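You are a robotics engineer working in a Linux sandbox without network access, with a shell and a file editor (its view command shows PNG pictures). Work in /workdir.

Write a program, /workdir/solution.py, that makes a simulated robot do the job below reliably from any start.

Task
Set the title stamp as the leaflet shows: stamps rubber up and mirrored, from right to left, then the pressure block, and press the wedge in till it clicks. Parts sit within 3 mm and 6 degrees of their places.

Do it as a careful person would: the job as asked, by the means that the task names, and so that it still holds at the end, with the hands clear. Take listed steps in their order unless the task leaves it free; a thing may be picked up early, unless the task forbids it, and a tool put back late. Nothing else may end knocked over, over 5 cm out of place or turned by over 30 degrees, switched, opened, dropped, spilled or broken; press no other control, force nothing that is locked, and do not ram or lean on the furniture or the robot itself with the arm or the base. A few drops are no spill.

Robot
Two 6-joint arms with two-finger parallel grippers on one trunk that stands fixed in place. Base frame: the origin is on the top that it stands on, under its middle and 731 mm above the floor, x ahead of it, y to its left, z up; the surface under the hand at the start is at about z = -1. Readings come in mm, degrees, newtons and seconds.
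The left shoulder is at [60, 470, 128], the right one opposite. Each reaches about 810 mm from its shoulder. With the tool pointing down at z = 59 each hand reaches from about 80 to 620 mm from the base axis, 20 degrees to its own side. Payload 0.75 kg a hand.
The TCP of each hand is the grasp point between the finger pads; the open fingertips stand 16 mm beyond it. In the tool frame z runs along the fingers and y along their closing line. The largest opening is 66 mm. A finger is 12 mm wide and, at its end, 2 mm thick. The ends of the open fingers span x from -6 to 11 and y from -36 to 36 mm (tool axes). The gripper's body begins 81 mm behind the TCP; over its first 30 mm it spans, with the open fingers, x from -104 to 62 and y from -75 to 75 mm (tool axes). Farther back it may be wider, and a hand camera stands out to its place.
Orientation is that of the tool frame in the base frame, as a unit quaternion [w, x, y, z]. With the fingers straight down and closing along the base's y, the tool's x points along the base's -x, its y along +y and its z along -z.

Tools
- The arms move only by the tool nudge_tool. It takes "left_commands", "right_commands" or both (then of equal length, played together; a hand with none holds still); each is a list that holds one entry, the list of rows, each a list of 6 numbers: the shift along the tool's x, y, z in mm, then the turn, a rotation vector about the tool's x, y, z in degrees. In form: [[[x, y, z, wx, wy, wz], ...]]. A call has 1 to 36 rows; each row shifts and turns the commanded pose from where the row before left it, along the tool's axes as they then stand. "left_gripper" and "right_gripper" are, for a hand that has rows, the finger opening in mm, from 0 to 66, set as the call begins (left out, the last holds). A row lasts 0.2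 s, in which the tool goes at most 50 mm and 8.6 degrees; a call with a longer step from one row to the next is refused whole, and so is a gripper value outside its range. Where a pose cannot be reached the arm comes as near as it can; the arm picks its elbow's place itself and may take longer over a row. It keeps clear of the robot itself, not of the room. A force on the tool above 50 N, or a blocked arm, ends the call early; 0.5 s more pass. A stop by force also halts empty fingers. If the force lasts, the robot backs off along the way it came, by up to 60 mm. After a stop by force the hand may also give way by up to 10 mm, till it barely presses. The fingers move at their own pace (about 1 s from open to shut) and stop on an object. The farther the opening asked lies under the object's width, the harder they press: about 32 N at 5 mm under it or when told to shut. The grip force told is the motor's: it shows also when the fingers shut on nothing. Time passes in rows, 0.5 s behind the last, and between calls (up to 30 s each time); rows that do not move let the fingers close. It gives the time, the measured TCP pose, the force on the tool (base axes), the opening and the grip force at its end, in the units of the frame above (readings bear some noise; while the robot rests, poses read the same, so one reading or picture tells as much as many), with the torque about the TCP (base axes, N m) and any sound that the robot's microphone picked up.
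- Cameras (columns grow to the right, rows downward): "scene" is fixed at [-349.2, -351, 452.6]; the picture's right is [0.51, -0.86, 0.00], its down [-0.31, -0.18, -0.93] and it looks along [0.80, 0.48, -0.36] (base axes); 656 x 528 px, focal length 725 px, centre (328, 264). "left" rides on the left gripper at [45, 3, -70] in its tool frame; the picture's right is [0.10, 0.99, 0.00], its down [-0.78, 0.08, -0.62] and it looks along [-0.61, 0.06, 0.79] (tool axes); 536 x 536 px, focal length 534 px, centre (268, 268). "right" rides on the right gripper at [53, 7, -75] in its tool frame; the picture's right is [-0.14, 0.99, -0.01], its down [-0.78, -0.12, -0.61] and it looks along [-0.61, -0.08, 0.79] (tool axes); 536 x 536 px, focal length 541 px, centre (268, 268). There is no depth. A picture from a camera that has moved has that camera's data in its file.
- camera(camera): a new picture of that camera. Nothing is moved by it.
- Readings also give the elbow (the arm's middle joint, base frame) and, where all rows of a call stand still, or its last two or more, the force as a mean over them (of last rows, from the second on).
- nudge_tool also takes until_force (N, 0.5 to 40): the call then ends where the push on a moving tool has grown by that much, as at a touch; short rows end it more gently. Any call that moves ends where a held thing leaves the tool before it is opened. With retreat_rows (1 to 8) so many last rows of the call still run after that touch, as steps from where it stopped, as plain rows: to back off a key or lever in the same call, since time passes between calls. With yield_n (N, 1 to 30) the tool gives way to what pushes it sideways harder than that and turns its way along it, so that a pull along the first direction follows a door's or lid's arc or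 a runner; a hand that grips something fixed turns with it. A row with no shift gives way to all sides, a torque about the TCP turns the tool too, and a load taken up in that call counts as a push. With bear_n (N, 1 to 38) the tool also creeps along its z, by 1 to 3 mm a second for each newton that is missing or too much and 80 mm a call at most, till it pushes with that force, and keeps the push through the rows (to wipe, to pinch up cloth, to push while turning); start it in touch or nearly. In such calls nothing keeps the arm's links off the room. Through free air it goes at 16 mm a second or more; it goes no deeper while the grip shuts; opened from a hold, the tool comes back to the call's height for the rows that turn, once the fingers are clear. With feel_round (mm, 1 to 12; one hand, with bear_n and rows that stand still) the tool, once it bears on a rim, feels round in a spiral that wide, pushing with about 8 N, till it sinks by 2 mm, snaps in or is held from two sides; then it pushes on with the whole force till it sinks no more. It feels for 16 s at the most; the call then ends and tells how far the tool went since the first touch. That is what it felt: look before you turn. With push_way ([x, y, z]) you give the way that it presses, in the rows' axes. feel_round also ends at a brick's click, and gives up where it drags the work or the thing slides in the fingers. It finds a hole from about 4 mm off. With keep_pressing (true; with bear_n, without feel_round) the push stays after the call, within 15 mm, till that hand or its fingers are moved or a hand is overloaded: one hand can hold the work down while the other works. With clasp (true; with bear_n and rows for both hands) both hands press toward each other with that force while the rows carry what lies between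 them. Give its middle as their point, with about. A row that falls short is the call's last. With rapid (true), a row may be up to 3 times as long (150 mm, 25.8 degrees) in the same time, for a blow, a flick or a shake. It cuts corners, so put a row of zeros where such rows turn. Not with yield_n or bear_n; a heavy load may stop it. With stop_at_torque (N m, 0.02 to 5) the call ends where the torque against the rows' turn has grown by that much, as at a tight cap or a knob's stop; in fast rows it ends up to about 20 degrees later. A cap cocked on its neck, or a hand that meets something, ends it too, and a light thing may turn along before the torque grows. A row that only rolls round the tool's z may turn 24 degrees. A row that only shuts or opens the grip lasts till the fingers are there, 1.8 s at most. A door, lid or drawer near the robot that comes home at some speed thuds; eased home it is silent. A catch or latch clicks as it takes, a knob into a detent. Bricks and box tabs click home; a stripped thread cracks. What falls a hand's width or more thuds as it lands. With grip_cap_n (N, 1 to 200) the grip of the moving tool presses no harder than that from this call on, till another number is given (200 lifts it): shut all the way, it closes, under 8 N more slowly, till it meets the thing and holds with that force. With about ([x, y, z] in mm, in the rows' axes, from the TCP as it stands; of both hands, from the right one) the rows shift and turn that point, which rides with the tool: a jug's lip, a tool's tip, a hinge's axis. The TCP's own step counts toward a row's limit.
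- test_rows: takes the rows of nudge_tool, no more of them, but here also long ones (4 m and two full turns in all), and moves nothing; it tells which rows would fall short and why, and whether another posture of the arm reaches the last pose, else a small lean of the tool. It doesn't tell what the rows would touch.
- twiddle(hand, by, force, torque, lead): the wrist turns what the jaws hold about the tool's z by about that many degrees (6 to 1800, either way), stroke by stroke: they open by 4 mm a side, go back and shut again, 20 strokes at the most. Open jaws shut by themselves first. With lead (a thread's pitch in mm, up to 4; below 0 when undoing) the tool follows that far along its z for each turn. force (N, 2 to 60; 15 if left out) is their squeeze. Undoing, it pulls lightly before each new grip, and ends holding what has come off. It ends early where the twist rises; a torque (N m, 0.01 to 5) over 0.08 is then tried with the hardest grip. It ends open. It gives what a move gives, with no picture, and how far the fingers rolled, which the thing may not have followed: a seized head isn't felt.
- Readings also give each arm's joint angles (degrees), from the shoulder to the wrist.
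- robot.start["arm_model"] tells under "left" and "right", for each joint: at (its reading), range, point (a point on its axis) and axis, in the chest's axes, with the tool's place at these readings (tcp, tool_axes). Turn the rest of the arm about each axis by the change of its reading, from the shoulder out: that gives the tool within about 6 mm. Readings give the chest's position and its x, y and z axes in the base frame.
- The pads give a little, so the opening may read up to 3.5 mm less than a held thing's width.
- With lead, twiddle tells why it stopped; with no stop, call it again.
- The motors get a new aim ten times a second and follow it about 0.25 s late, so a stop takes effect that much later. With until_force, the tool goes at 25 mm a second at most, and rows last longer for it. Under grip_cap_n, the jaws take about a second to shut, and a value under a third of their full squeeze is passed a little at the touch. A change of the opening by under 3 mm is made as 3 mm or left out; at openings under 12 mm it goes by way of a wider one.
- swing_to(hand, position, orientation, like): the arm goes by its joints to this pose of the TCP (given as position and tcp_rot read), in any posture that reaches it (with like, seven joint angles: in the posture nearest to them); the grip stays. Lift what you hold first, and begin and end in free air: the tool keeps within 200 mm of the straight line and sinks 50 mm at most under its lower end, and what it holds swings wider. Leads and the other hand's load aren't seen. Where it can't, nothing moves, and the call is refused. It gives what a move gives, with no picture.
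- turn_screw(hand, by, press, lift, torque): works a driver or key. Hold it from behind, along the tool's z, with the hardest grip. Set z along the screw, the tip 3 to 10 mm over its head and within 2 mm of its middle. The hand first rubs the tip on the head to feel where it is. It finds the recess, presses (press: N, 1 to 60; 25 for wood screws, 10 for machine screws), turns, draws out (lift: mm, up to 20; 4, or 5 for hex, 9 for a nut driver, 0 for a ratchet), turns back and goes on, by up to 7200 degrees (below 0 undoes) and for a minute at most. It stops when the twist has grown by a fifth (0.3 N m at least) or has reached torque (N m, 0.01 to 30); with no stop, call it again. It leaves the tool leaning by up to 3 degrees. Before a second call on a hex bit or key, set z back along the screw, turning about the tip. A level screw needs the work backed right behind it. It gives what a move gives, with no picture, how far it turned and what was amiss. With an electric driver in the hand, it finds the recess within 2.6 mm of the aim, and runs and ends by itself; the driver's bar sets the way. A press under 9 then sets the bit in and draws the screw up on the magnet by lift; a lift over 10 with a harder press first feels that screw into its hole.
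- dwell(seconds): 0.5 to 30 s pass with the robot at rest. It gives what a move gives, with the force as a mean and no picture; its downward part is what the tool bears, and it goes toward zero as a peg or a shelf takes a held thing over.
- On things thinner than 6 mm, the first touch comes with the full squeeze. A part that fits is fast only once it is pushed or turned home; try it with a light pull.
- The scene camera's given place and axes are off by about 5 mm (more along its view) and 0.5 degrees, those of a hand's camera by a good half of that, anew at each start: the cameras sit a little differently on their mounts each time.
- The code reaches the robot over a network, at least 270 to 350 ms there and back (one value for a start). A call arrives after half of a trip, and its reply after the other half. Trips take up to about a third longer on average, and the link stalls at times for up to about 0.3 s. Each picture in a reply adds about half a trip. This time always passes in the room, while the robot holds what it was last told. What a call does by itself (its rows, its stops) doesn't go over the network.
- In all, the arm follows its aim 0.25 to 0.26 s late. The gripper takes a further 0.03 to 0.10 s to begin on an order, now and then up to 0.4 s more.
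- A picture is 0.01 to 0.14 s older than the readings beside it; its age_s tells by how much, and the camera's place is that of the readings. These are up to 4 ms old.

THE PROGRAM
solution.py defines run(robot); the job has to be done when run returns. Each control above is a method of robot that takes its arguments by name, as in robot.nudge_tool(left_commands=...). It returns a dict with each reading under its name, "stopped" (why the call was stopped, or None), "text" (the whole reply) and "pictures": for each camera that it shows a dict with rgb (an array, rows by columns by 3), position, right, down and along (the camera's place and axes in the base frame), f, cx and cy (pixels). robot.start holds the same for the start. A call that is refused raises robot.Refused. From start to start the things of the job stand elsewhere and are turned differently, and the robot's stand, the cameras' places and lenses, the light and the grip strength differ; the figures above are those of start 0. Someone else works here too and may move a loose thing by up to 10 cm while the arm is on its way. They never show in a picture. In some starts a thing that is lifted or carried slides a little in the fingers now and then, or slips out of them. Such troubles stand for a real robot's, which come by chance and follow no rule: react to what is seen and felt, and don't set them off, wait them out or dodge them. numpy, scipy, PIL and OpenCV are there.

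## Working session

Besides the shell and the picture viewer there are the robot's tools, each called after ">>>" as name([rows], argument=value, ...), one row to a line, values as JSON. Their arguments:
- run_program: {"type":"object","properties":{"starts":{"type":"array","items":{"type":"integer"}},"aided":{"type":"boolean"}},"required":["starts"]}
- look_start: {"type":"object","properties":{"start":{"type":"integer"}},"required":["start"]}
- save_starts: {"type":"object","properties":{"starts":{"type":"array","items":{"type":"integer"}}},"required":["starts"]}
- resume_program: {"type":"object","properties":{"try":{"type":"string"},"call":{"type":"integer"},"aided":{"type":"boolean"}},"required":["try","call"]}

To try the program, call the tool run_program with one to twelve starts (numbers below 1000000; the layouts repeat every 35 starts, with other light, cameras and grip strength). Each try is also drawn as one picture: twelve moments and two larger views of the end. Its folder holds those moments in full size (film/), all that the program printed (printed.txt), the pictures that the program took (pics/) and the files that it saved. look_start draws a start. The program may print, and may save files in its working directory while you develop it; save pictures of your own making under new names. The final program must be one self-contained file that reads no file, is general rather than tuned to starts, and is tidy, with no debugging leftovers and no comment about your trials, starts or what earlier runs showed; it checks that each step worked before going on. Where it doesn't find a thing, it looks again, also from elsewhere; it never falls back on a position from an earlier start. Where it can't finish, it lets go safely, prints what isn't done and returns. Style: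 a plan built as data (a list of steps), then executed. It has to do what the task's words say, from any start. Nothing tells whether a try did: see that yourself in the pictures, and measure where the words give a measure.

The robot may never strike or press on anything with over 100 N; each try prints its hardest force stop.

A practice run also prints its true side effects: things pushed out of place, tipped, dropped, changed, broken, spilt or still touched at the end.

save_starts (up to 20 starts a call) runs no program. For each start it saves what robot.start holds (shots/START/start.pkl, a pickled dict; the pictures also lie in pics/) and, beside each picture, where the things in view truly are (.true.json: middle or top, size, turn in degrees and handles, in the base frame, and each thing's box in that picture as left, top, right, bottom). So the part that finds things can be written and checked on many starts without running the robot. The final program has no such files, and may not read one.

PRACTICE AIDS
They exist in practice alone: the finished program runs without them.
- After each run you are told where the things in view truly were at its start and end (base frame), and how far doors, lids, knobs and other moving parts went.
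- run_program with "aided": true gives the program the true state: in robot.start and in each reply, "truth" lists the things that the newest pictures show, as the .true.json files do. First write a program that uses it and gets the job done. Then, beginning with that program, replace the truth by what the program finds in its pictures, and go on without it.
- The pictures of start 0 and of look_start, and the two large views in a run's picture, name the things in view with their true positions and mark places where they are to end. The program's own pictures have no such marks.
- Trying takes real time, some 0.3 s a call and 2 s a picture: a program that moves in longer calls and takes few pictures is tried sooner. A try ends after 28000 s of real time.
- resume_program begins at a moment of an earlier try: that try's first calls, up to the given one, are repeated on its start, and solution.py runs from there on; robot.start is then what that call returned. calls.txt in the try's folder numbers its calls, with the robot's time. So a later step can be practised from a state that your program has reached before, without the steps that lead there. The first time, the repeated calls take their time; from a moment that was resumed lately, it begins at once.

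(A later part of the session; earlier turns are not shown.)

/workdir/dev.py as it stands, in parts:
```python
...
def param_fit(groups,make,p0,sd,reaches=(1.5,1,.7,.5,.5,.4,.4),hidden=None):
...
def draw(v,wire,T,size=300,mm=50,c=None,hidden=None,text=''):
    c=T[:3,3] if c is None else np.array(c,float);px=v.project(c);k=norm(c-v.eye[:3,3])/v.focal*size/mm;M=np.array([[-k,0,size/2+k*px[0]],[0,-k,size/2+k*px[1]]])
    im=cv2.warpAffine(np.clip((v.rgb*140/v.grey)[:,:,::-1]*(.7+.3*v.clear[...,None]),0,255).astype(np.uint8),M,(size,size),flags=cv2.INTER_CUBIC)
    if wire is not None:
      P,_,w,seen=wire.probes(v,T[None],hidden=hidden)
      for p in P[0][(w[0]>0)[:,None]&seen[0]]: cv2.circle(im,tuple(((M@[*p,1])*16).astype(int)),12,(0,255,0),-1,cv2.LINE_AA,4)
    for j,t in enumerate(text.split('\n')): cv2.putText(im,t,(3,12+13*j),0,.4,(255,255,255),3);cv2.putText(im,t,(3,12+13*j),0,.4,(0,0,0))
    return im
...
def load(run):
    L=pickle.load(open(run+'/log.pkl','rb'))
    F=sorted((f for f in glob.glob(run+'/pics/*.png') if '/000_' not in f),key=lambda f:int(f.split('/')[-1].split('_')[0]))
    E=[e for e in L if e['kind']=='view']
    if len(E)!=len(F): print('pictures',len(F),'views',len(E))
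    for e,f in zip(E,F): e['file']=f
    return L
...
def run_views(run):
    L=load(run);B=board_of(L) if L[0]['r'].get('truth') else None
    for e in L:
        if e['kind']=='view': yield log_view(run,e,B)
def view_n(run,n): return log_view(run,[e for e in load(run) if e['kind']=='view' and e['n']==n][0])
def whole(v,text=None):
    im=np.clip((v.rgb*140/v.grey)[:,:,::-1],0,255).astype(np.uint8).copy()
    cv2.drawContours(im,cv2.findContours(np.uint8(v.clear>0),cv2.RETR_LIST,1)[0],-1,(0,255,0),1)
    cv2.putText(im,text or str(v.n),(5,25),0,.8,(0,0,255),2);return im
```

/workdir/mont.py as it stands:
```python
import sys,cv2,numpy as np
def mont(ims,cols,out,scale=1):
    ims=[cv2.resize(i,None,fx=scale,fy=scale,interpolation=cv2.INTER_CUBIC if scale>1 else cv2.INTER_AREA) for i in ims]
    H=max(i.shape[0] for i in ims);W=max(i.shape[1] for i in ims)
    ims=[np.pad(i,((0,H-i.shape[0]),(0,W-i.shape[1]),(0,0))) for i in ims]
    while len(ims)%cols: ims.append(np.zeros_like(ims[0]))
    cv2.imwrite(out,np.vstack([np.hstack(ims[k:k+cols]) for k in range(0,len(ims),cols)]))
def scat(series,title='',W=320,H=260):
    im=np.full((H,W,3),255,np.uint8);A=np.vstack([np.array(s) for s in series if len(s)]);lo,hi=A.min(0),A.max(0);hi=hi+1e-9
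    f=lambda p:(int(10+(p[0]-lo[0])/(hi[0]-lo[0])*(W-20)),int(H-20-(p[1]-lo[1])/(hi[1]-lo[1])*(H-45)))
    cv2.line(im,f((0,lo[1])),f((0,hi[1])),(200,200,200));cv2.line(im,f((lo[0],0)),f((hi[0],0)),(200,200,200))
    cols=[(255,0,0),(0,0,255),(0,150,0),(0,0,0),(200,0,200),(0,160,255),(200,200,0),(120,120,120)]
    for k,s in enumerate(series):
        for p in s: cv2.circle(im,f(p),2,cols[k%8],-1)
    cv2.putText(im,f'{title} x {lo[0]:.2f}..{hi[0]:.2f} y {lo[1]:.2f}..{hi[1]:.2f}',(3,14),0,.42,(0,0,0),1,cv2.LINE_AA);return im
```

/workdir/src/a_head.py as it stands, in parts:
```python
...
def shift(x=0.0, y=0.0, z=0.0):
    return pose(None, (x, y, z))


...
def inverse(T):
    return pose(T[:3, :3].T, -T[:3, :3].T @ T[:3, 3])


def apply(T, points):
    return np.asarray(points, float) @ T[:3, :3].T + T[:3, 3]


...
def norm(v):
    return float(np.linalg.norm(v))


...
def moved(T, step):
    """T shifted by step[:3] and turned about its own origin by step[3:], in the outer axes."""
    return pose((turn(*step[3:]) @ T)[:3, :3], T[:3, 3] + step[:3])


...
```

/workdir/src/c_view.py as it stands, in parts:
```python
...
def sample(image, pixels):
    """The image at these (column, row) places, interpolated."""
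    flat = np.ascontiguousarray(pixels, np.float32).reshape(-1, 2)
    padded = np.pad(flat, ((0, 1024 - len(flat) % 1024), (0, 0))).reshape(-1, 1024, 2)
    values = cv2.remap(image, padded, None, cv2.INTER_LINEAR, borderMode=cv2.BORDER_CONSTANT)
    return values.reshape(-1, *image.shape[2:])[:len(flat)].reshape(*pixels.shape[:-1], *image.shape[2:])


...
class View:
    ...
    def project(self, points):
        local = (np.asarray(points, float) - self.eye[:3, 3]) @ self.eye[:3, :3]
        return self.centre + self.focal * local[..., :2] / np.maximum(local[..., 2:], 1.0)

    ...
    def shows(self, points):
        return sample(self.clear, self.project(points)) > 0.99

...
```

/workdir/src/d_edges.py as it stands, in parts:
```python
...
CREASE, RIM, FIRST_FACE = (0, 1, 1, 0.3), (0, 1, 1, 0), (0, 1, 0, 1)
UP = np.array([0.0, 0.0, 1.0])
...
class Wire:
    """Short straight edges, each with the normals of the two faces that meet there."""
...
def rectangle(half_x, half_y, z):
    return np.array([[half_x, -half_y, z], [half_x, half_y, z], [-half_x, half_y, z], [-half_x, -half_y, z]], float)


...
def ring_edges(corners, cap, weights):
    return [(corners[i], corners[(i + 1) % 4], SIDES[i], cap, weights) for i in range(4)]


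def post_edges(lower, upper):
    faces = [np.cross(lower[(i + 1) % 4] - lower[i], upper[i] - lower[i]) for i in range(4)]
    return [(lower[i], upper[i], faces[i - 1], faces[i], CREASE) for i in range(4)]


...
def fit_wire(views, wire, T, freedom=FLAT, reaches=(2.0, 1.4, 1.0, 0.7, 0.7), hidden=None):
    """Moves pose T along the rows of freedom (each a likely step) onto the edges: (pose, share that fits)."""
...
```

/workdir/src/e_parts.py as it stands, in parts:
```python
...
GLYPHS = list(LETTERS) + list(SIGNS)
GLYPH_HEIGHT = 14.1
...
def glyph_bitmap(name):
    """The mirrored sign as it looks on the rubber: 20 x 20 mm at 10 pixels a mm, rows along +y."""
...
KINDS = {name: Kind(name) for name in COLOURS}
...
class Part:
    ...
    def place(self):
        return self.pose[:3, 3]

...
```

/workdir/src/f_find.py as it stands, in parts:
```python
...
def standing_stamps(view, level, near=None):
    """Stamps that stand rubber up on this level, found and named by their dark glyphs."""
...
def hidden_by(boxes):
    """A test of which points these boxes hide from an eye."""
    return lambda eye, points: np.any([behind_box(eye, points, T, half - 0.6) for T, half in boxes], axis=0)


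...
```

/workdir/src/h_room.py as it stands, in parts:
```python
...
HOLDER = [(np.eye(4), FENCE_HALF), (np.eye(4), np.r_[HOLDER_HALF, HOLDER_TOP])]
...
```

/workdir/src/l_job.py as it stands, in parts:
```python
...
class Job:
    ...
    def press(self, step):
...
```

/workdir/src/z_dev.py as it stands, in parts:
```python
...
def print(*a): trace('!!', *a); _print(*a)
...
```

```bash
cd /workdir && python3 - <<'E'
import dev
from dev import *
run='runs/013_start14'
ims=[whole(view_n(run,n)) for n in (480,532,559,561,567,592,612,639,641,646,653,656)]
mont(ims,4,'view/a.png',0.75)
L=load(run)
for e in L:
    if e['kind']=='nudge_tool' and (480<e['n']<487 or 592<e['n']<598 or 553<e['n']<568 or 632<e['n']<657):
        r=e['r'];print(e['n'],r['time'],r['left_finger_gap'],r['left_finger_force'],len(e['kw'].get('left_commands',[[]])[0]),e['kw'].get('left_gripper'),r['left_position'])
E
```

```text
481 1039.9 38.0 0.1 6 None [195.3, -60.4, 35.6]
482 1041.7 38.0 0.1 5 None [194.6, -60.2, 35.1]
483 1043.6 38.0 0.0 5 None [194.7, -61.3, 36.1]
484 1045.4 16.9 24.5 3 0.0 [193.8, -62.6, 36.6]
485 1048.0 0.0 20.0 7 None [195.2, -61.4, 76.3]
486 1049.7 12.0 0.1 3 12.0 [195.3, -61.1, 76.2]
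554 1235.1 37.7 0.1 6 None [222.9, -59.1, 50.7]
555 1237.0 37.7 0.1 5 None [224.0, -59.1, 49.8]
556 1238.8 37.7 0.0 5 None [223.4, -57.6, 47.5]
557 1240.6 16.9 25.1 3 0.0 [223.3, -57.2, 47.5]
558 1242.9 16.9 24.9 7 None [222.6, -55.0, 84.6]
560 1248.5 16.9 25.2 20 None [297.9, 128.4, 95.3]
562 1251.1 16.9 24.6 5 None [298.8, 128.4, 89.9]
563 1252.9 16.9 25.1 5 None [298.7, 130.1, 90.7]
564 1254.8 16.9 24.9 5 None [299.7, 127.6, 91.7]
565 1256.6 16.9 25.3 5 None [298.4, 127.3, 93.1]
566 1258.6 16.9 24.4 6 None [299.6, 124.9, 78.1]
593 1331.3 38.0 0.0 6 None [216.1, -0.3, 52.0]
594 1333.1 38.0 0.1 5 None [215.8, 0.3, 49.6]
595 1335.0 16.9 24.5 3 0.0 [216.7, 1.4, 47.7]
596 1337.2 0.0 19.8 7 None [216.3, 4.2, 82.0]
597 1338.9 12.0 0.0 3 12.0 [216.3, 4.3, 82.0]
633 1438.9 38.0 0.1 5 38.0 [193.5, 50.6, 44.5]
635 1441.8 38.0 0.0 6 None [192.1, 50.8, 25.2]
636 1443.7 38.0 0.0 5 None [192.7, 51.3, 23.8]
637 1445.5 16.9 24.8 3 0.0 [193.4, 51.9, 23.6]
638 1447.8 16.9 25.6 7 None [195.9, 52.9, 62.3]
640 1455.0 16.9 25.1 28 None [288.4, 144.2, 87.4]
642 1458.8 16.9 25.2 11 None [295.8, 144.4, 95.6]
643 1460.6 16.9 24.5 5 None [294.2, 144.1, 95.5]
644 1462.4 16.9 24.9 5 None [296.3, 142.4, 95.8]
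645 1464.5 16.9 24.6 6 None [296.2, 141.3, 81.2]
647 1467.0 16.9 24.7 5 None [295.8, 139.7, 75.0]
648 1468.9 16.9 25.0 5 None [293.0, 139.2, 75.1]
649 1470.7 16.9 25.1 5 None [295.2, 139.3, 75.3]
650 1472.6 16.9 24.7 5 None [294.4, 139.6, 76.0]
651 1474.8 16.9 24.8 7 None [295.5, 135.6, 66.5]
652 1477.0 16.9 24.9 7 None [295.6, 137.7, 97.6]
654 1479.6 16.9 25.3 5 None [296.2, 141.9, 94.5]
655 1481.7 16.9 24.9 6 None [295.1, 141.3, 77.3]
```

View /workdir/view/a.png

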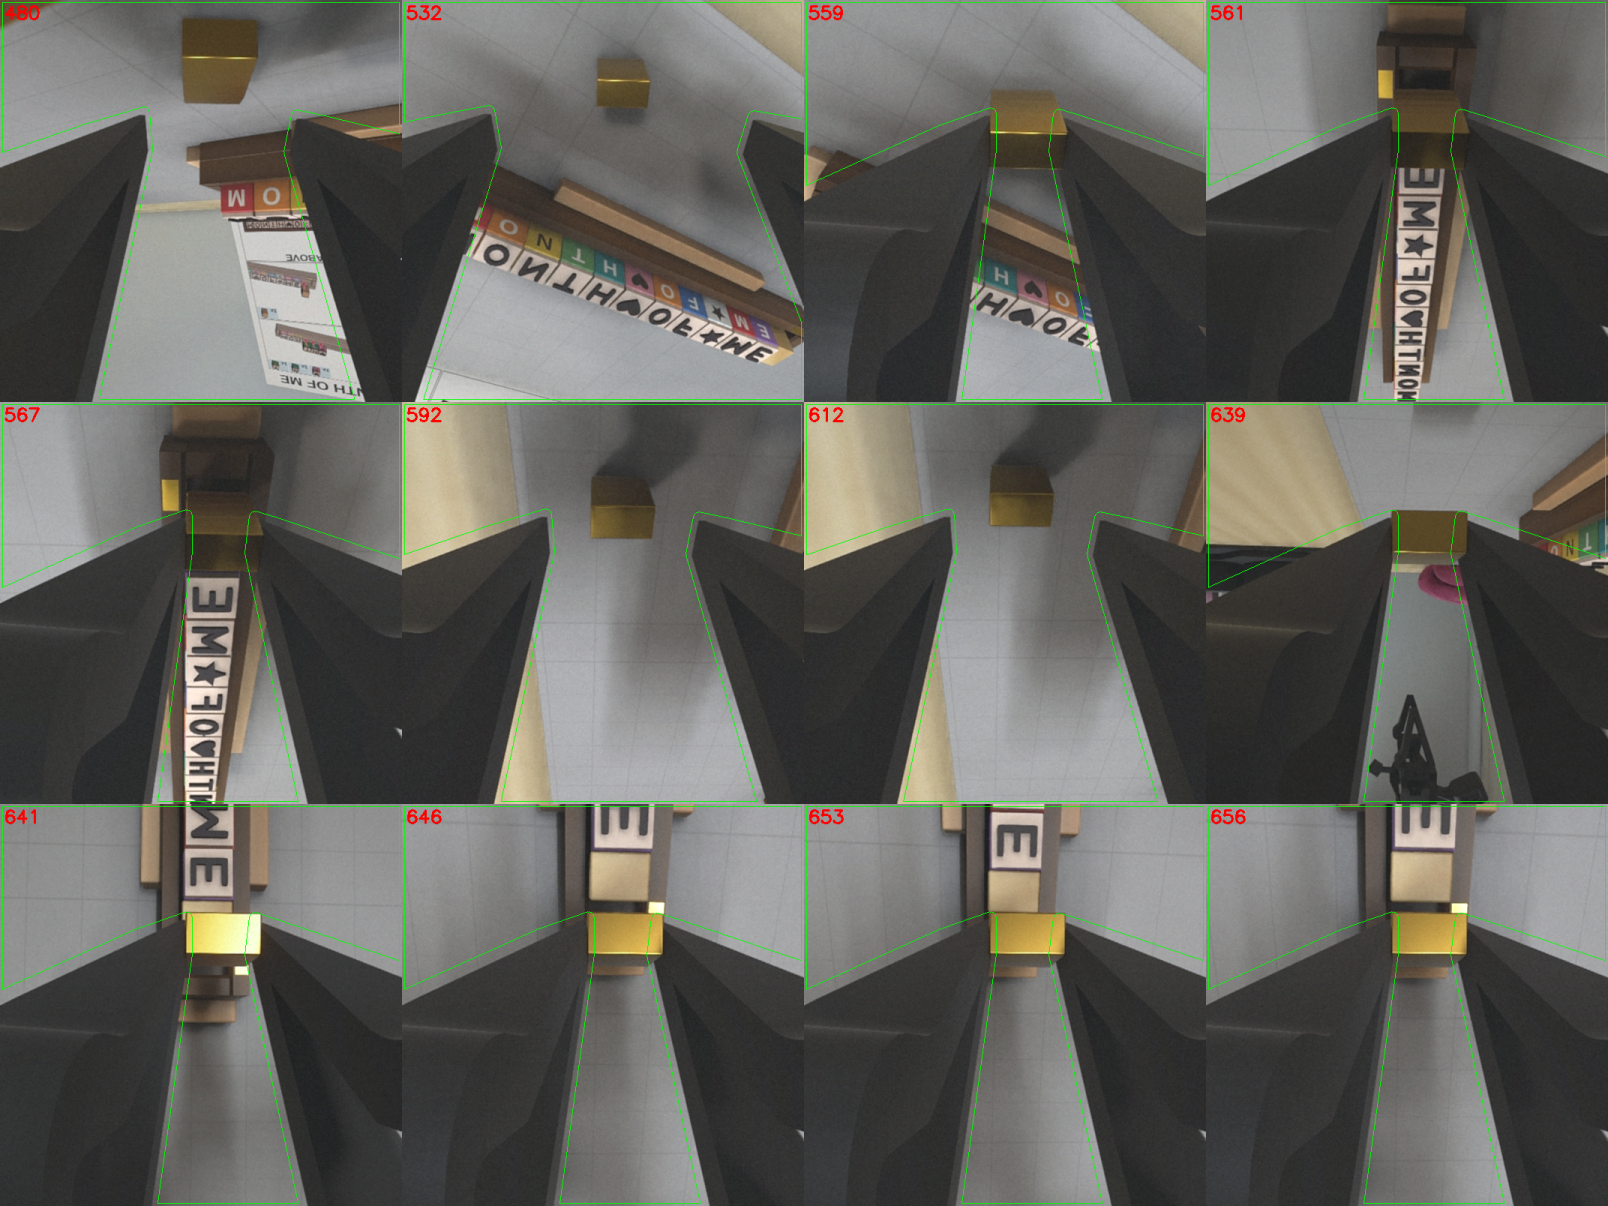

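```bash
cd /workdir && cat > solution.py <<'E'
def run(robot):
    robot.camera(camera="left")
    for i in range(6):
        r=robot.nudge_tool(left_commands=[[[0,0,-3,0,0,0]]*2])
        print(r['time'],r['left_position'],r['left_finger_gap'],r['left_finger_force'],r['left_contact_force'],r['stopped'])
        robot.camera(camera="left")
E
```

```text
(no output)
```

>>> resume_program(try="013_start14", call=595, aided=true)

```text
start 14: the program ran to its end; ended at 1346 s after 13 calls; force stops 0; side effects: the hand isn't clear of title wedge; picture: runs/014_start14/film.png
truly, at the start (base frame, mm): letter stamp middle [343.0, 274.0, 28.0], turned -161.0 degrees; letter stamp middle [253.0, -239.0, 28.0], turned 58.0 degrees; letter stamp middle [308.0, 209.0, 28.0], turned 64.0 degrees; letter stamp middle [398.0, -378.0, 4.0], turned 11.0 degrees; letter stamp middle [409.0, 318.0, 28.0], turned 175.0 degrees; heart stamp middle [258.0, -169.0, 28.0], turned 13.0 degrees; letter stamp middle [390.0, 109.0, 28.0], turned 56.0 degrees; letter stamp middle [242.0, -331.0, 28.0], turned 169.0 degrees; star stamp middle [463.0, 77.0, 28.0], turned -132.0 degrees; letter stamp middle [366.0, -139.0, 28.0], turned 84.0 degrees; letter stamp middle [256.0, 259.0, 28.0], turned 61.0 degrees; pressure block middle [450.0, -35.0, 26.0], turned -175.0 degrees; locking wedge middle [454.0, -127.0, 18.0], turned -164.0 degrees; spare peg middle [362.0, -211.0, 28.0], turned -100.0 degrees; stamp holder middle [304.0, 26.0, 24.0], turned -87.0 degrees; setting board middle [333.0, 28.0, 9.0], turned -87.0 degrees
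truly, at the end (base frame, mm): letter stamp middle [300.0, 85.0, 38.0], turned -86.0 degrees; letter stamp middle [303.0, 31.0, 38.0], turned -86.0 degrees; letter stamp middle [308.0, -41.0, 38.0], turned -87.0 degrees; letter stamp middle [306.0, -23.0, 38.0], turned -87.0 degrees; letter stamp middle [305.0, -5.0, 38.0], turned 93.0 degrees; heart stamp middle [304.0, 13.0, 38.0], turned -86.0 degrees; letter stamp middle [309.0, -59.0, 38.0], turned 93.0 degrees; letter stamp middle [302.0, 49.0, 38.0], turned -86.0 degrees; star stamp middle [301.0, 67.0, 38.0], turned -86.0 degrees; letter stamp middle [310.0, -77.0, 38.0], turned -87.0 degrees; letter stamp middle [299.0, 103.0, 38.0], turned -86.0 degrees; pressure block middle [298.0, 120.0, 36.0], turned 94.0 degrees; locking wedge middle [214.0, 16.0, 29.0], turned 93.0 degrees; stamp holder middle [304.0, 26.0, 24.0], turned -87.0 degrees; setting board middle [333.0, 28.0, 9.0], turned -87.0 degrees; spare peg middle [362.0, -211.0, 28.0], turned -100.0 degrees
1336.7 [216.4, 2.0, 47.5] 16.9 24.8 [1.0, -2.6, 2.2] None
1338.4 [215.4, 4.8, 48.9] 18.2 0.4 [-0.8, 2.5, -1.8] None
1340.2 [215.4, 4.8, 51.9] 16.9 25.0 [0.8, 0.9, -3.6] None
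1341.9 [215.3, 5.4, 54.8] 16.9 25.2 [0.4, 0.4, -4.0] None
1343.6 [215.5, 5.0, 59.8] 16.9 25.3 [0.1, -0.4, -4.9] None
1345.3 [215.2, 5.6, 66.3] 17.4 0.5 [0.1, -1.0, -3.1] None
```

```bash
cd /workdir
grep -B4 "does not sit right\|not in its slot" runs/01[0-3]_*/trace.txt | cut -c1-200; grep -A40 "T: it does not sit" runs/013_start6/trace.txt | cut -c1-170
```

```text
runs/013_start14/trace.txt-  rim [-0.35  0.53 15.23  0.14 -0.01 -0.22]
runs/013_start14/trace.txt-  in [ 0.68 -0.51  1.76  0.19 -0.12  0.01] [0.4, -1.7, 1.6]
runs/013_start14/trace.txt-  slid [0.63 0.16 0.22 0.02 0.21 0.07] [-3.6, 6.3, 1.5]
runs/013_start14/trace.txt-    refit 378 E [-0.12  0.05 -0.01 -0.61  5.7   0.19] 0.60 0.68 seen 0.70 paint 0.92 glyph 0.80
runs/013_start14/trace.txt:!! E: it does not sit right
--
runs/013_start3/trace.txt-  rim [ 0.16 -0.27 16.36  0.09 -0.01 -0.1 ]
runs/013_start3/trace.txt-  in [ 0.49  0.3   0.6   0.04  0.09 -0.03] [1.2, -0.8, 1.7]
runs/013_start3/trace.txt-  slid [ 1.19  1.3   0.    0.03  0.09 -0.12] [-3.0, 6.4, 0.8]
runs/013_start3/trace.txt-    refit 304 E [ 2.12  0.1   1.25 -0.72 -7.62 -0.2 ] 0.47 0.62 seen 0.64 paint 0.78 glyph 0.78
runs/013_start3/trace.txt:!! E: it does not sit right
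--
runs/013_start5/trace.txt-  rim [-0.49  0.13 15.73 -0.13  0.04 -0.21]
runs/013_start5/trace.txt-  in [-1.02  0.    1.16  0.09  0.28  0.25] [0.7, 1.2, 2.5]
runs/013_start5/trace.txt-  slid [ 1.33 -0.    0.24  0.3   0.17  0.29] [2.9, 7.5, -0.7]
runs/013_start5/trace.txt-    refit 143 T [ 0.82 -0.02 -0.38 -0.1  -6.07  0.46] 0.70 0.81 seen 0.61 paint 0.84 glyph 0.86
runs/013_start5/trace.txt:!! T: it does not sit right
--
runs/013_start6/trace.txt-  rim [ 0.54  0.43 15.39 -0.1  -0.17 -0.13]
runs/013_start6/trace.txt-  in [ 0.29  0.45  1.38  0.1   0.3  -0.03] [0.0, 0.7, 2.3]
runs/013_start6/trace.txt-  slid [1.34 0.24 0.35 0.2  0.38 0.11] [4.3, 8.2, -0.7]
runs/013_start6/trace.txt-    refit 137 T [ 0.91  0.    0.11 -0.16 -8.5   0.33] 0.60 0.72 seen 0.62 paint 0.61 glyph 0.81
runs/013_start6/trace.txt:!! T: it does not sit right
--
runs/013_start6/trace.txt-  rim [-0.69  0.11 17.08  0.18  0.11 -0.09]
runs/013_start6/trace.txt-  in [ 0.28  0.2   2.07 -0.05  0.37 -0.09] [0.4, 1.3, 3.1]
runs/013_start6/trace.txt-  slid [ 1.22 -0.34  1.24  0.04  0.44 -0.02] [2.7, 6.9, -1.3]
runs/013_start6/trace.txt-    refit 160 T [ 0.38  0.08 -1.8  -0.55 -5.81 -0.04] 0.60 0.70 seen 0.60 paint 0.57 glyph 0.82
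runs/013_start6/trace.txt:!! T: it does not sit right
--
runs/013_start6/trace.txt-  rim [-0.5  -0.07 15.8   0.03  0.14 -0.15]
runs/013_start6/trace.txt-  in [-0.2  -0.35  0.48  0.11  0.05 -0.2 ] [1.4, 0.9, 1.9]
runs/013_start6/trace.txt-  slid [ 1.03 -0.5   0.45  0.13  0.22 -0.22] [4.3, 9.1, -0.4]
runs/013_start6/trace.txt-    refit 225 T [ 0.62  0.08 -1.72 -0.6  -5.59 -0.1 ] 0.62 0.71 seen 0.60 paint 0.85 glyph 0.83
runs/013_start6/trace.txt:!! T: it does not sit right
--
runs/013_start6/trace.txt-    refit 562 wedge [ 0.1  -0.01 -0.23 -0.02  0.19  0.02] 0.75 0.69 seen 0.67 paint 0.96 glyph -
runs/013_start6/trace.txt-  rim [ 0.27  0.16 15.02  0.11  0.17 -0.11]
runs/013_start6/trace.txt-  in [ 1.6   0.35  2.74  0.24 -0.3  -0.15] [1.0, -1.7, 3.2]
runs/013_start6/trace.txt-    refit 569 wedge [ -3.05   0.06  -0.43  -0.07 -15.62  -0.38] 0.21 0.73 seen 0.62 paint 0.90 glyph -
runs/013_start6/trace.txt:!! wedge: it does not sit right
--
runs/013_start8/trace.txt-  rim [-0.32 -0.52 15.68  0.02  0.15 -0.07]
runs/013_start8/trace.txt-  in [-0.19  0.14  1.13  0.12 -0.25 -0.2 ] [0.6, -0.6, 2.6]
runs/013_start8/trace.txt-  slid [ 0.35  0.31  0.51  0.25  0.06 -0.12] [-3.6, 5.2, -0.4]
runs/013_start8/trace.txt-    refit 258 F [ 1.65  0.06  0.85 -0.39 -6.77 -0.1 ] 0.46 0.62 seen 0.61 paint 0.83 glyph 0.86
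runs/013_start8/trace.txt:!! F: it does not sit right
--
runs/013_start8/trace.txt-  rim [ 0.97  1.33 16.69  0.23 -0.03 -0.01]
runs/013_start8/trace.txt-  in [ 1.68 -0.15  0.46 -0.04  0.    0.11] [1.7, -1.4, 2.0]
runs/013_start8/trace.txt-  slid [ 0.86  0.55  0.42 -0.14  0.23  0.27] [-4.9, 5.0, 2.0]
runs/013_start8/trace.txt-    refit 348 E [ 1.79  0.07  1.22 -0.58 -7.17 -0.18] 0.47 0.56 seen 0.64 paint 0.85 glyph 0.82
runs/013_start8/trace.txt:!! E: it does not sit right
!! T: it does not sit right
T [49.41  0.   24.61] right [48.5  0.  24.5] [ 0.15 -0.   -0.99] [-0.  0. -1.] [ 1. -0. -0.]
    refit 139 T [-0.03  0.12  0.   -0.   -0.   -0.03] 0.87 0.87 seen 0.66 paint 0.38 glyph 0.90
    refit 141 T [ 0.08  0.11  0.    0.   -0.   -0.13] 0.92 0.92 seen 0.65 paint 0.31 glyph 0.89
    refit 146 T [ 0.26 -0.04  0.5   0.05 -0.48 -0.02] 0.63 0.50 seen 0.75 paint 0.56 glyph 0.68
    refit 148 T [-0.81 -0.09 -0.57  0.75 -7.31  0.21] 0.49 0.83 seen 0.76 paint 0.82 glyph 0.70
    refit 151 T [ 0.03  0.01 -0.1  -0.02  0.    0.02] 0.81 0.55 seen 0.76 paint 0.77 glyph 0.71
  rim [-0.69  0.11 17.08  0.18  0.11 -0.09]
  in [ 0.28  0.2   2.07 -0.05  0.37 -0.09] [0.4, 1.3, 3.1]
  slid [ 1.22 -0.34  1.24  0.04  0.44 -0.02] [2.7, 6.9, -1.3]
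    refit 160 T [ 0.38  0.08 -1.8  -0.55 -5.81 -0.04] 0.60 0.70 seen 0.60 paint 0.57 glyph 0.82
!! T: it does not sit right
T [48.88  0.08 22.7 ] right [48.5  0.  24.5] [ 0.1  -0.01 -0.99] [-0.  0. -1.] [ 1. -0. -0.]
    refit 162 T [ 0.13 -0.77  0.   -0.   -0.   -0.84] 0.75 0.79 seen 0.68 paint 0.19 glyph 0.90
!! T: it is no longer where it was
T [49.65  0.84 14.5 ] right [48.5  0.  24.5] [-0.  0. -1.] [-0.  0. -1.] [ 1. -0. -0.]
    refit 166 T [-5.48 -2.21  0.    0.    0.    0.52] 0.34 0.68 seen 0.63 paint 0.20 glyph 0.77
    refit 168 T [ 0.12  0.09  0.    0.    0.   -0.02] 0.53 0.53 seen 0.62 paint 0.28 glyph 0.72
    refit 176 T [  5.17   0.13  -2.9    0.11 -17.32   0.23] 0.39 0.65 seen 0.90 paint 0.50 glyph 0.00
    refit 178 T [ 0.05  0.18 -0.12  0.64 -0.17  0.26] 0.48 0.59 seen 0.78 paint 0.50 glyph 0.00
!! T: the right hand is held up on its way down
    refit 183 T [-0.   -0.44  0.01  0.03  0.07 -0.25] 0.42 0.65 seen 0.90 paint 0.50 glyph 0.00
    refit 187 T [-10.26  -0.62  -2.13  -0.32  -5.9   -0.28] 0.65 0.84 seen 0.79 paint 0.50 glyph 0.64
!! T: the right hand is held up on its way down
    refit 193 T [ 0.01 -0.    0.02 -0.    0.01  0.  ] 0.84 0.84 seen 0.79 paint 0.50 glyph 0.56
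!! T: a place is beyond the right arm's reach
T [ 34.93 -91.34  14.5 ] right [48.5  0.  24.5] [-0.  0. -1.] [-0.  0. -1.] [ 1. -0. -0.]
    refit 203 T [-0.32  0.1   0.    0.    0.   -0.05] 0.87 0.87 seen 1.00 paint 0.86 glyph 0.92
    refit 208 T [-0.04  0.02  0.    0.    0.   -0.04] 0.88 0.88 seen 1.00 paint 0.88 glyph 0.91
    refit 213 T [ 0.69 -0.02  0.25  0.05  0.4  -0.02] 0.90 0.90 seen 0.74 paint 0.90 glyph 0.73
    refit 215 T [ 0.11  0.01 -0.09  0.04  0.18 -0.  ] 0.82 0.82 seen 0.74 paint 0.90 glyph 0.74
    refit 218 T [ 0.06  0.01 -0.19  0.02 -0.04  0.02] 0.80 0.54 seen 0.74 paint 0.80 glyph 0.76
  rim [-0.5  -0.07 15.8   0.03  0.14 -0.15]
  in [-0.2  -0.35  0.48  0.11  0.05 -0.2 ] [1.4, 0.9, 1.9]
  slid [ 1.03 -0.5   0.45  0.13  0.22 -0.22] [4.3, 9.1, -0.4]
    refit 225 T [ 0.62  0.08 -1.72 -0.6  -5.59 -0.1 ] 0.62 0.71 seen 0.60 paint 0.85 glyph 0.83
!! T: it does not sit right
T [49.12  0.08 22.78] right [48.5  0.  24.5] [ 0.1  -0.01 -1.  ] [-0.  0. -1.] [ 1. -0. -0.]
    refit 227 T [ 0.14 -0.89  0.    0.    0.   -0.73] 0.72 0.78 seen 0.67 paint 0.28 glyph 0.90
    refit 229 T [-0.16  0.17  0.    0.   -0.   -0.04] 0.85 0.85 seen 0.67 paint 0.50 glyph 0.91
    refit 234 T [-0.25 -0.05  0.02 -0.11 -2.16  0.03] 0.64 0.54 seen 0.71 paint 0.87 glyph 0.69
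    refit 236 T [ 0.4   0.03 -0.44 -0.11 -2.14  0.05] 0.78 0.69 seen 0.74 paint 0.87 glyph 0.71
    refit 239 T [ 0.51  0.05 -0.2  -0.09  0.94  0.1 ] 0.72 0.39 seen 0.75 paint 0.65 glyph 0.76
  rim [-0.05 -0.41 16.27 -0.04 -0.29  0.17]
  in [-0.2  -0.18  0.97 -0.27 -0.21  0.03] [0.3, 1.2, 2.0]
  slid [ 1.62 -0.58  0.84 -0.08  0.27  0.17] [4.6, 9.8, -1.1]
    refit 246 T [-0.51 -0.09 -0.33  0.57 -0.79 -0.1 ] 0.61 0.73 seen 0.63 paint 0.70 glyph 0.88
H [-299.67   52.49   14.5 ] left [30.5  0.  24.5] [ 0.  0. -1.] [ 0. -0. -1.] [-1.  0. -0.]
    refit 249 H [0.33 0.29 0.   0.   0.   0.31] 0.90 0.91 seen 1.00 paint 0.80 glyph 0.93
    refit 252 H [0.21 0.   0.   0.   0.   0.1 ] 0.86 0.86 seen 1.00 paint 0.84 glyph 0.85
    refit 258 H [ 0.05  0.37 -0.32 -1.84  0.39 -0.12] 0.70 0.77 seen 0.76 paint 0.80 glyph 0.53
    refit 260 H [ 0.08 -0.01 -0.07 -0.02  0.14  0.01] 0.75 0.75 seen 0.75 paint 0.90 glyph 0.70
    refit 266 H [ 0.07 -0.01 -0.33  0.03 -0.04 -0.04] 0.70 0.72 seen 0.76 paint 0.89 glyph 0.70
  rim [-0.02  0.29 15.87  0.09  0.1  -0.17]
  in [ 0.28 -0.17  1.54 -0.01  0.01 -0.03] [0.2, -1.2, 2.2]
  slid [0.28 0.14 0.14 0.01 0.01 0.23] [-5.5, 7.8, 0.3]
    refit 274 H [ 0.24 -0.   -0.08 -0.    0.05  0.  ] 0.85 0.86 seen 0.53 paint 0.72 glyph 0.92
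heart [225.68 -75.51  14.5 ] right [12.5  0.  24.5] [-0.  0. -1.] [-0.  0. -1.] [ 1. -0. -0.]
    refit 276 heart [-0.06  0.14  0.    0.    0.    0.06] 0.85 0.85 seen 1.00 paint 0.75 glyph 0.93
    refit 278 heart [ 0.1   0.    0.    0.    0.   -0.09] 0.85 0.85 seen 1.00 paint 0.76 glyph 0.92
    refit 282 heart [ 0.22  0.01 -0.09  0.13  0.24 -0.04] 0.84 0.85 seen 0.75 paint 0.54 glyph 0.88
    refit 284 heart [ 0.08 -0.01 -0.11  0.11  0.   -0.03] 0.77 0.77 seen 0.75 paint 0.55 glyph 0.73
    refit 288 heart [ 0.04  0.02 -0.1   0.08  0.   -0.02] 0.75 0.63 seen 0.75 paint 0.68 glyph 0.73
  rim [-0.55  0.34 16.21  0.06  0.03  0.22]
  in [-0.4   0.05  2.22 -0.24  0.36  0.  ] [0.5, 0.6, 1.9]
  slid [ 1.52 -0.24  0.28 -0.24  0.2  -0.02] [5.2, 11.2, -0.8]
    refit 297 heart [ 0.55 -0.   -0.04  0.01  0.19  0.  ] 0.76 0.80 seen 0.68 paint 0.76 glyph 0.91
O [-182.48   50.28   14.5 ] left [-5.5  0.  24.5] [ 0.  0. -1.] [ 0. -0. -1.] [-1.  0. -0.]
    refit 299 O [0.08 0.37 0.   0.   0.   0.29] 0.79 0.79 seen 1.00 paint 0.83 glyph 0.94
    refit 301 O [-0.01  0.03  0.    0.    0.    0.11] 0.77 0.77 seen 1.00 paint 0.88 glyph 0.84
    refit 305 O [ 0.3  -0.01  0.05  0.07  0.35 -0.09] 0.77 0.78 seen 0.76 paint 0.86 glyph 0.84
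    refit 307 O [ 0.89 -0.02 -2.39  0.01 -0.47 -0.55] 0.64 0.78 seen 0.74 paint 0.82 glyph 0.67
    refit 310 O [ 0.02 -0.    0.13 -0.   -0.06  0.  ] 0.72 0.62 seen 0.74 paint 0.88 glyph 0.70
  rim [-0.56 -0.39 15.86 -0.12  0.22  0.05]
  in [ 1.24  0.31  2.2   0.09 -0.04 -0.05] [0.8, -2.0, 8.4]
  slid [0.02 0.53 2.32 0.03 0.04 0.37] [-5.5, 11.6, 4.7]
    refit 317 O [0.42 0.05 0.29 0.   1.09 0.23] 0.80 0.86 seen 0.69 paint 0.73 glyph 0.90
```

```bash
cd /workdir && python3 - <<'E'
import dev
from dev import *
title='M O N T H heart O F star M E'.split()
ims=[]
for s,n,i,st in [(14,378,10,[-0.12,0.05,-0.01,-0.61,5.7,0.19]),(3,304,10,[2.12,0.1,1.25,-0.72,-7.62,-0.2]),(5,143,3,[0.82,-0.02,-0.38,-0.1,-6.07,0.46]),(6,137,3,[0.91,0.,0.11,-0.16,-8.5,0.33]),(8,258,7,[1.65,0.06,0.85,-0.39,-6.77,-0.1]),(8,348,10,[1.79,0.07,1.22,-0.58,-7.17,-0.18])]:
    v=view_n(f'runs/013_start{s}',n);k=KINDS[title[i]];T=shift(102.5-18*i,0,24.5)
    hid=hidden_by(HOLDER+[(shift(102.5-18*j,0,24.5),k.half) for j in range(i)])
    ims+=[draw(v,k.wire,T,400,45,hidden=hid,text=f'{s} {n}'),draw(v,k.wire,moved(T,np.array(st)),400,45,c=T[:3,3],hidden=hid)]
mont(ims,4,'view/a.png',1)
E
```

```text
(no output)
```

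View /workdir/view/a.png

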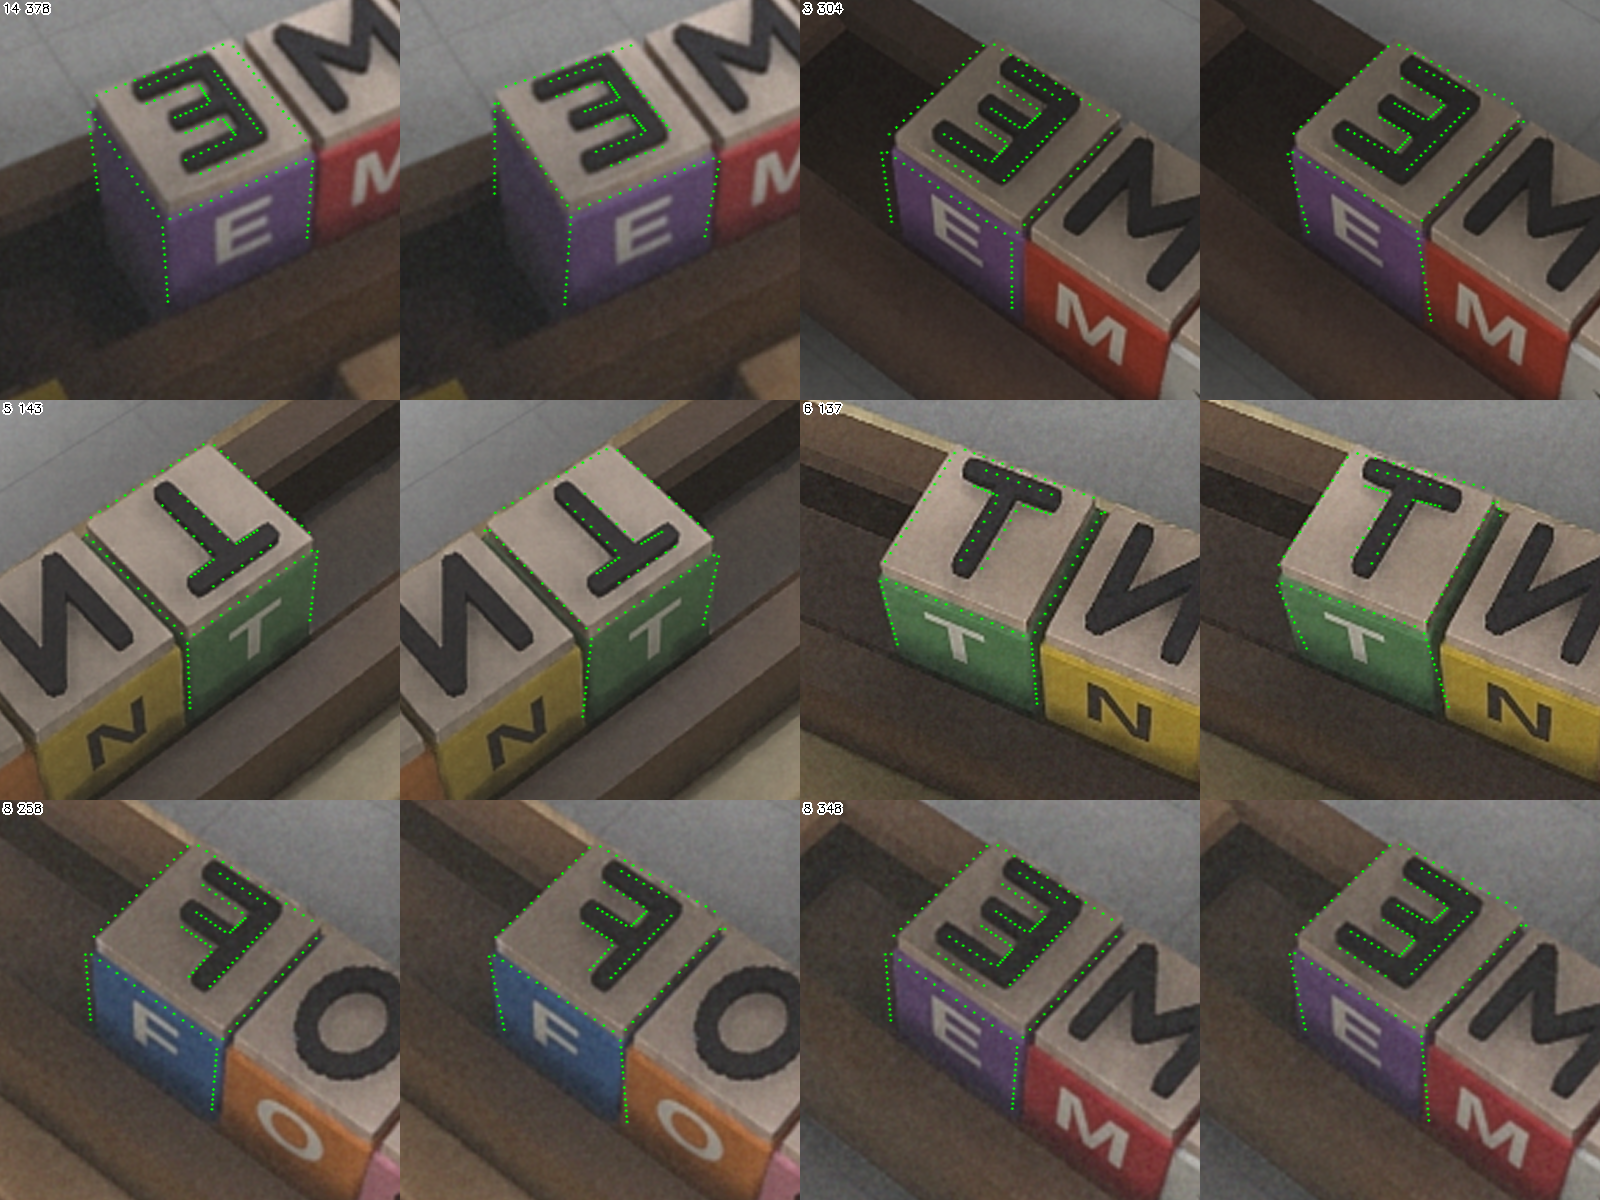

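```bash
cd /workdir && cat > t18.py <<'E'
import dev,re
from dev import *
acc={g:[] for g in GLYPHS}
g=np.stack(np.meshgrid(np.arange(-10,10.01,.1),np.arange(-10,10.01,.1),[GLYPH_HEIGHT]),-1)[:,:,0]
for run in sorted(glob.glob('runs/01[0-3]_*')):
    if not glob.glob(run+'/log.pkl'): continue
    for v in run_views(run):
        if not v.on_grid or v.eye[2,3]>190 or v.e['gap']<25: continue
        for p in standing_stamps(v,0.0):
            d=v.eye[:3,3]-p.place-[0,0,14]
            if norm(d)>170 or d[2]<.75*norm(d): continue
            T,s=fit_wire([v],p.kind.body_wire,p.pose,reaches=(1,.7,.5,.5))
            if s<.75 or not v.shows(p.corners).all(): continue
            im=sample(v.light,v.project(apply(T,g)))
            c=im[25:-25,25:-25];lo,hi=np.percentile(c,8),np.percentile(c,80)
            acc[p.kind.name].append(((hi-im)/(hi-lo),apply(inverse(T),v.eye[:3,3])))
pickle.dump(acc,open('glyphs.pkl','wb'))
print({k:len(a) for k,a in acc.items()})
E
time python3 t18.py
cat > t19.py <<'E'
from dev import *
acc=pickle.load(open('glyphs.pkl','rb'));ims=[]
for k,a in acc.items():
    if not a: continue
    m=np.mean([x[0] for x in a],0);im=cv2.cvtColor(cv2.resize(np.uint8(np.clip(230-200*m,0,255)),None,fx=2,fy=2),8)
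    cv2.drawContours(im,[c*2 for c in cv2.findContours(glyph_bitmap(k),cv2.RETR_LIST,1)[0]],-1,(0,255,0),1);ims.append(im[::-1].copy())
mont(ims,4,'view/a.png',1)
E
python3 t19.py
```

```text
{'M': 30, 'O': 22, 'N': 14, 'T': 16, 'H': 9, 'F': 15, 'E': 10, 'A': 0, 'Y': 0, 'heart': 7, 'star': 4}
real	1m33.678s
user	2m19.565s
sys	0m2.687s
```

View /workdir/view/a.png

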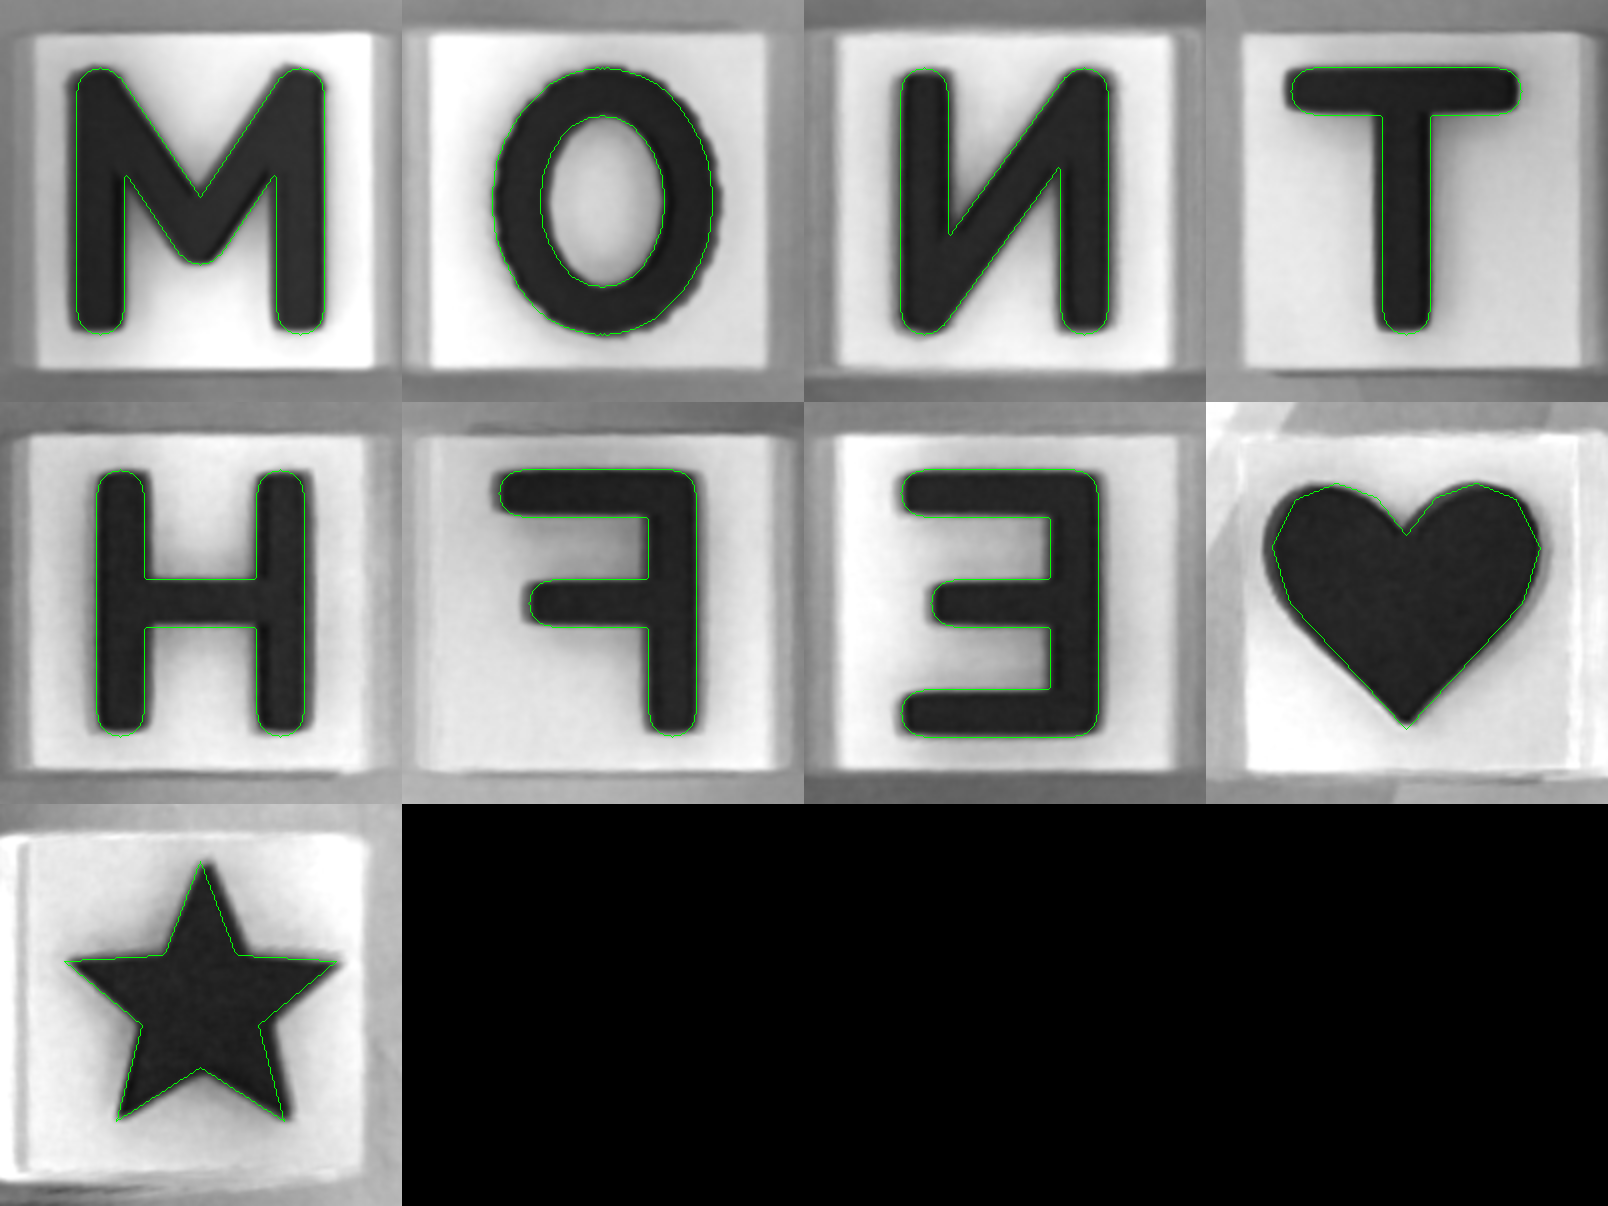

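```bash
cd /workdir && cat > t20.py <<'E'
import dev,re
from dev import *
def gl_edges(name,lo,hi):
    edges=[]
    for contour in cv2.findContours(glyph_bitmap(name), cv2.RETR_LIST, cv2.CHAIN_APPROX_NONE)[0]:
        corners=[np.r_[(p[0]-100)/10,0] for p in cv2.approxPolyDP(contour,1.2,True)]
        for a,b in zip(corners,np.roll(corners,1,0)):
            if norm(a-b)>1.2:
                out=np.cross(b-a,UP)
                edges+=[(a+hi*UP,b+hi*UP,out,UP,(0,0,.7,0)),(a+lo*UP,b+lo*UP,out,UP,(0,0,0,.7))]
    return edges
for name in 'TO':
    for a,b,o,_,_ in gl_edges(name,0,0)[::6]:
        p=((a+b)/2+.5*o/norm(o))[:2]*10+100;print(glyph_bitmap(name)[int(p[1]),int(p[0])],end='')
    print()
def make(name):
    def f(p):
        foot,top,pad=rectangle(p[0],p[0],-14.5),rectangle(p[0],p[0],p[1]),rectangle(p[2],p[2],p[3])
        return Wire(ring_edges(foot,-UP,CREASE)+post_edges(foot,top)+ring_edges(top,UP,FIRST_FACE)+ring_edges(pad,UP,RIM)+gl_edges(name,p[4],p[5]))
    return f
G={g:[] for g in GLYPHS}
for run in sorted(glob.glob('runs/013_*')):
    for v in run_views(run):
        if not v.on_grid or v.eye[2,3]>190 or v.e['gap']<25: continue
        for p in standing_stamps(v,0.0):
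            d=v.eye[:3,3]-p.place-[0,0,14]
            if norm(d)>170 or not v.shows(p.corners).all() or abs(p.place[1])<20 and abs(p.place[0])<130: continue
            G[p.kind.name].append([[v],p.pose])
for k in 'MONTHFE':
    print(k,len(G[k]),*param_fit(G[k],make(k),np.array([8.8,12,8.5,13.5,13.5,14.5]),1.0))
E
time python3 t20.py
```

```text
00
000000000
M 23 [ 8.85 12.55  8.41 13.68 14.12 15.05] [0.02 0.13 0.03 0.13 0.12 0.11]
O 20 [ 8.87 12.68  8.41 13.62 13.95 15.1 ] [0.02 0.14 0.04 0.16 0.16 0.14]
N 10 [ 8.88 12.39  8.81 12.82 13.9  14.9 ] [0.03 0.18 0.04 0.19 0.18 0.17]
T 17 [ 8.87 12.56  8.39 13.7  14.08 15.06] [0.03 0.15 0.04 0.17 0.18 0.17]
H 10 [ 8.86 12.84  8.44 13.76 14.25 15.23] [0.03 0.2  0.05 0.23 0.21 0.2 ]
F 16 [ 8.88 12.65  8.4  13.65 14.05 15.05] [0.03 0.17 0.04 0.18 0.2  0.19]
E 16 [ 8.84 12.36  8.44 13.46 14.01 15.02] [0.03 0.14 0.04 0.15 0.15 0.14]
real	1m3.513s
user	1m33.503s
sys	0m2.036s
```

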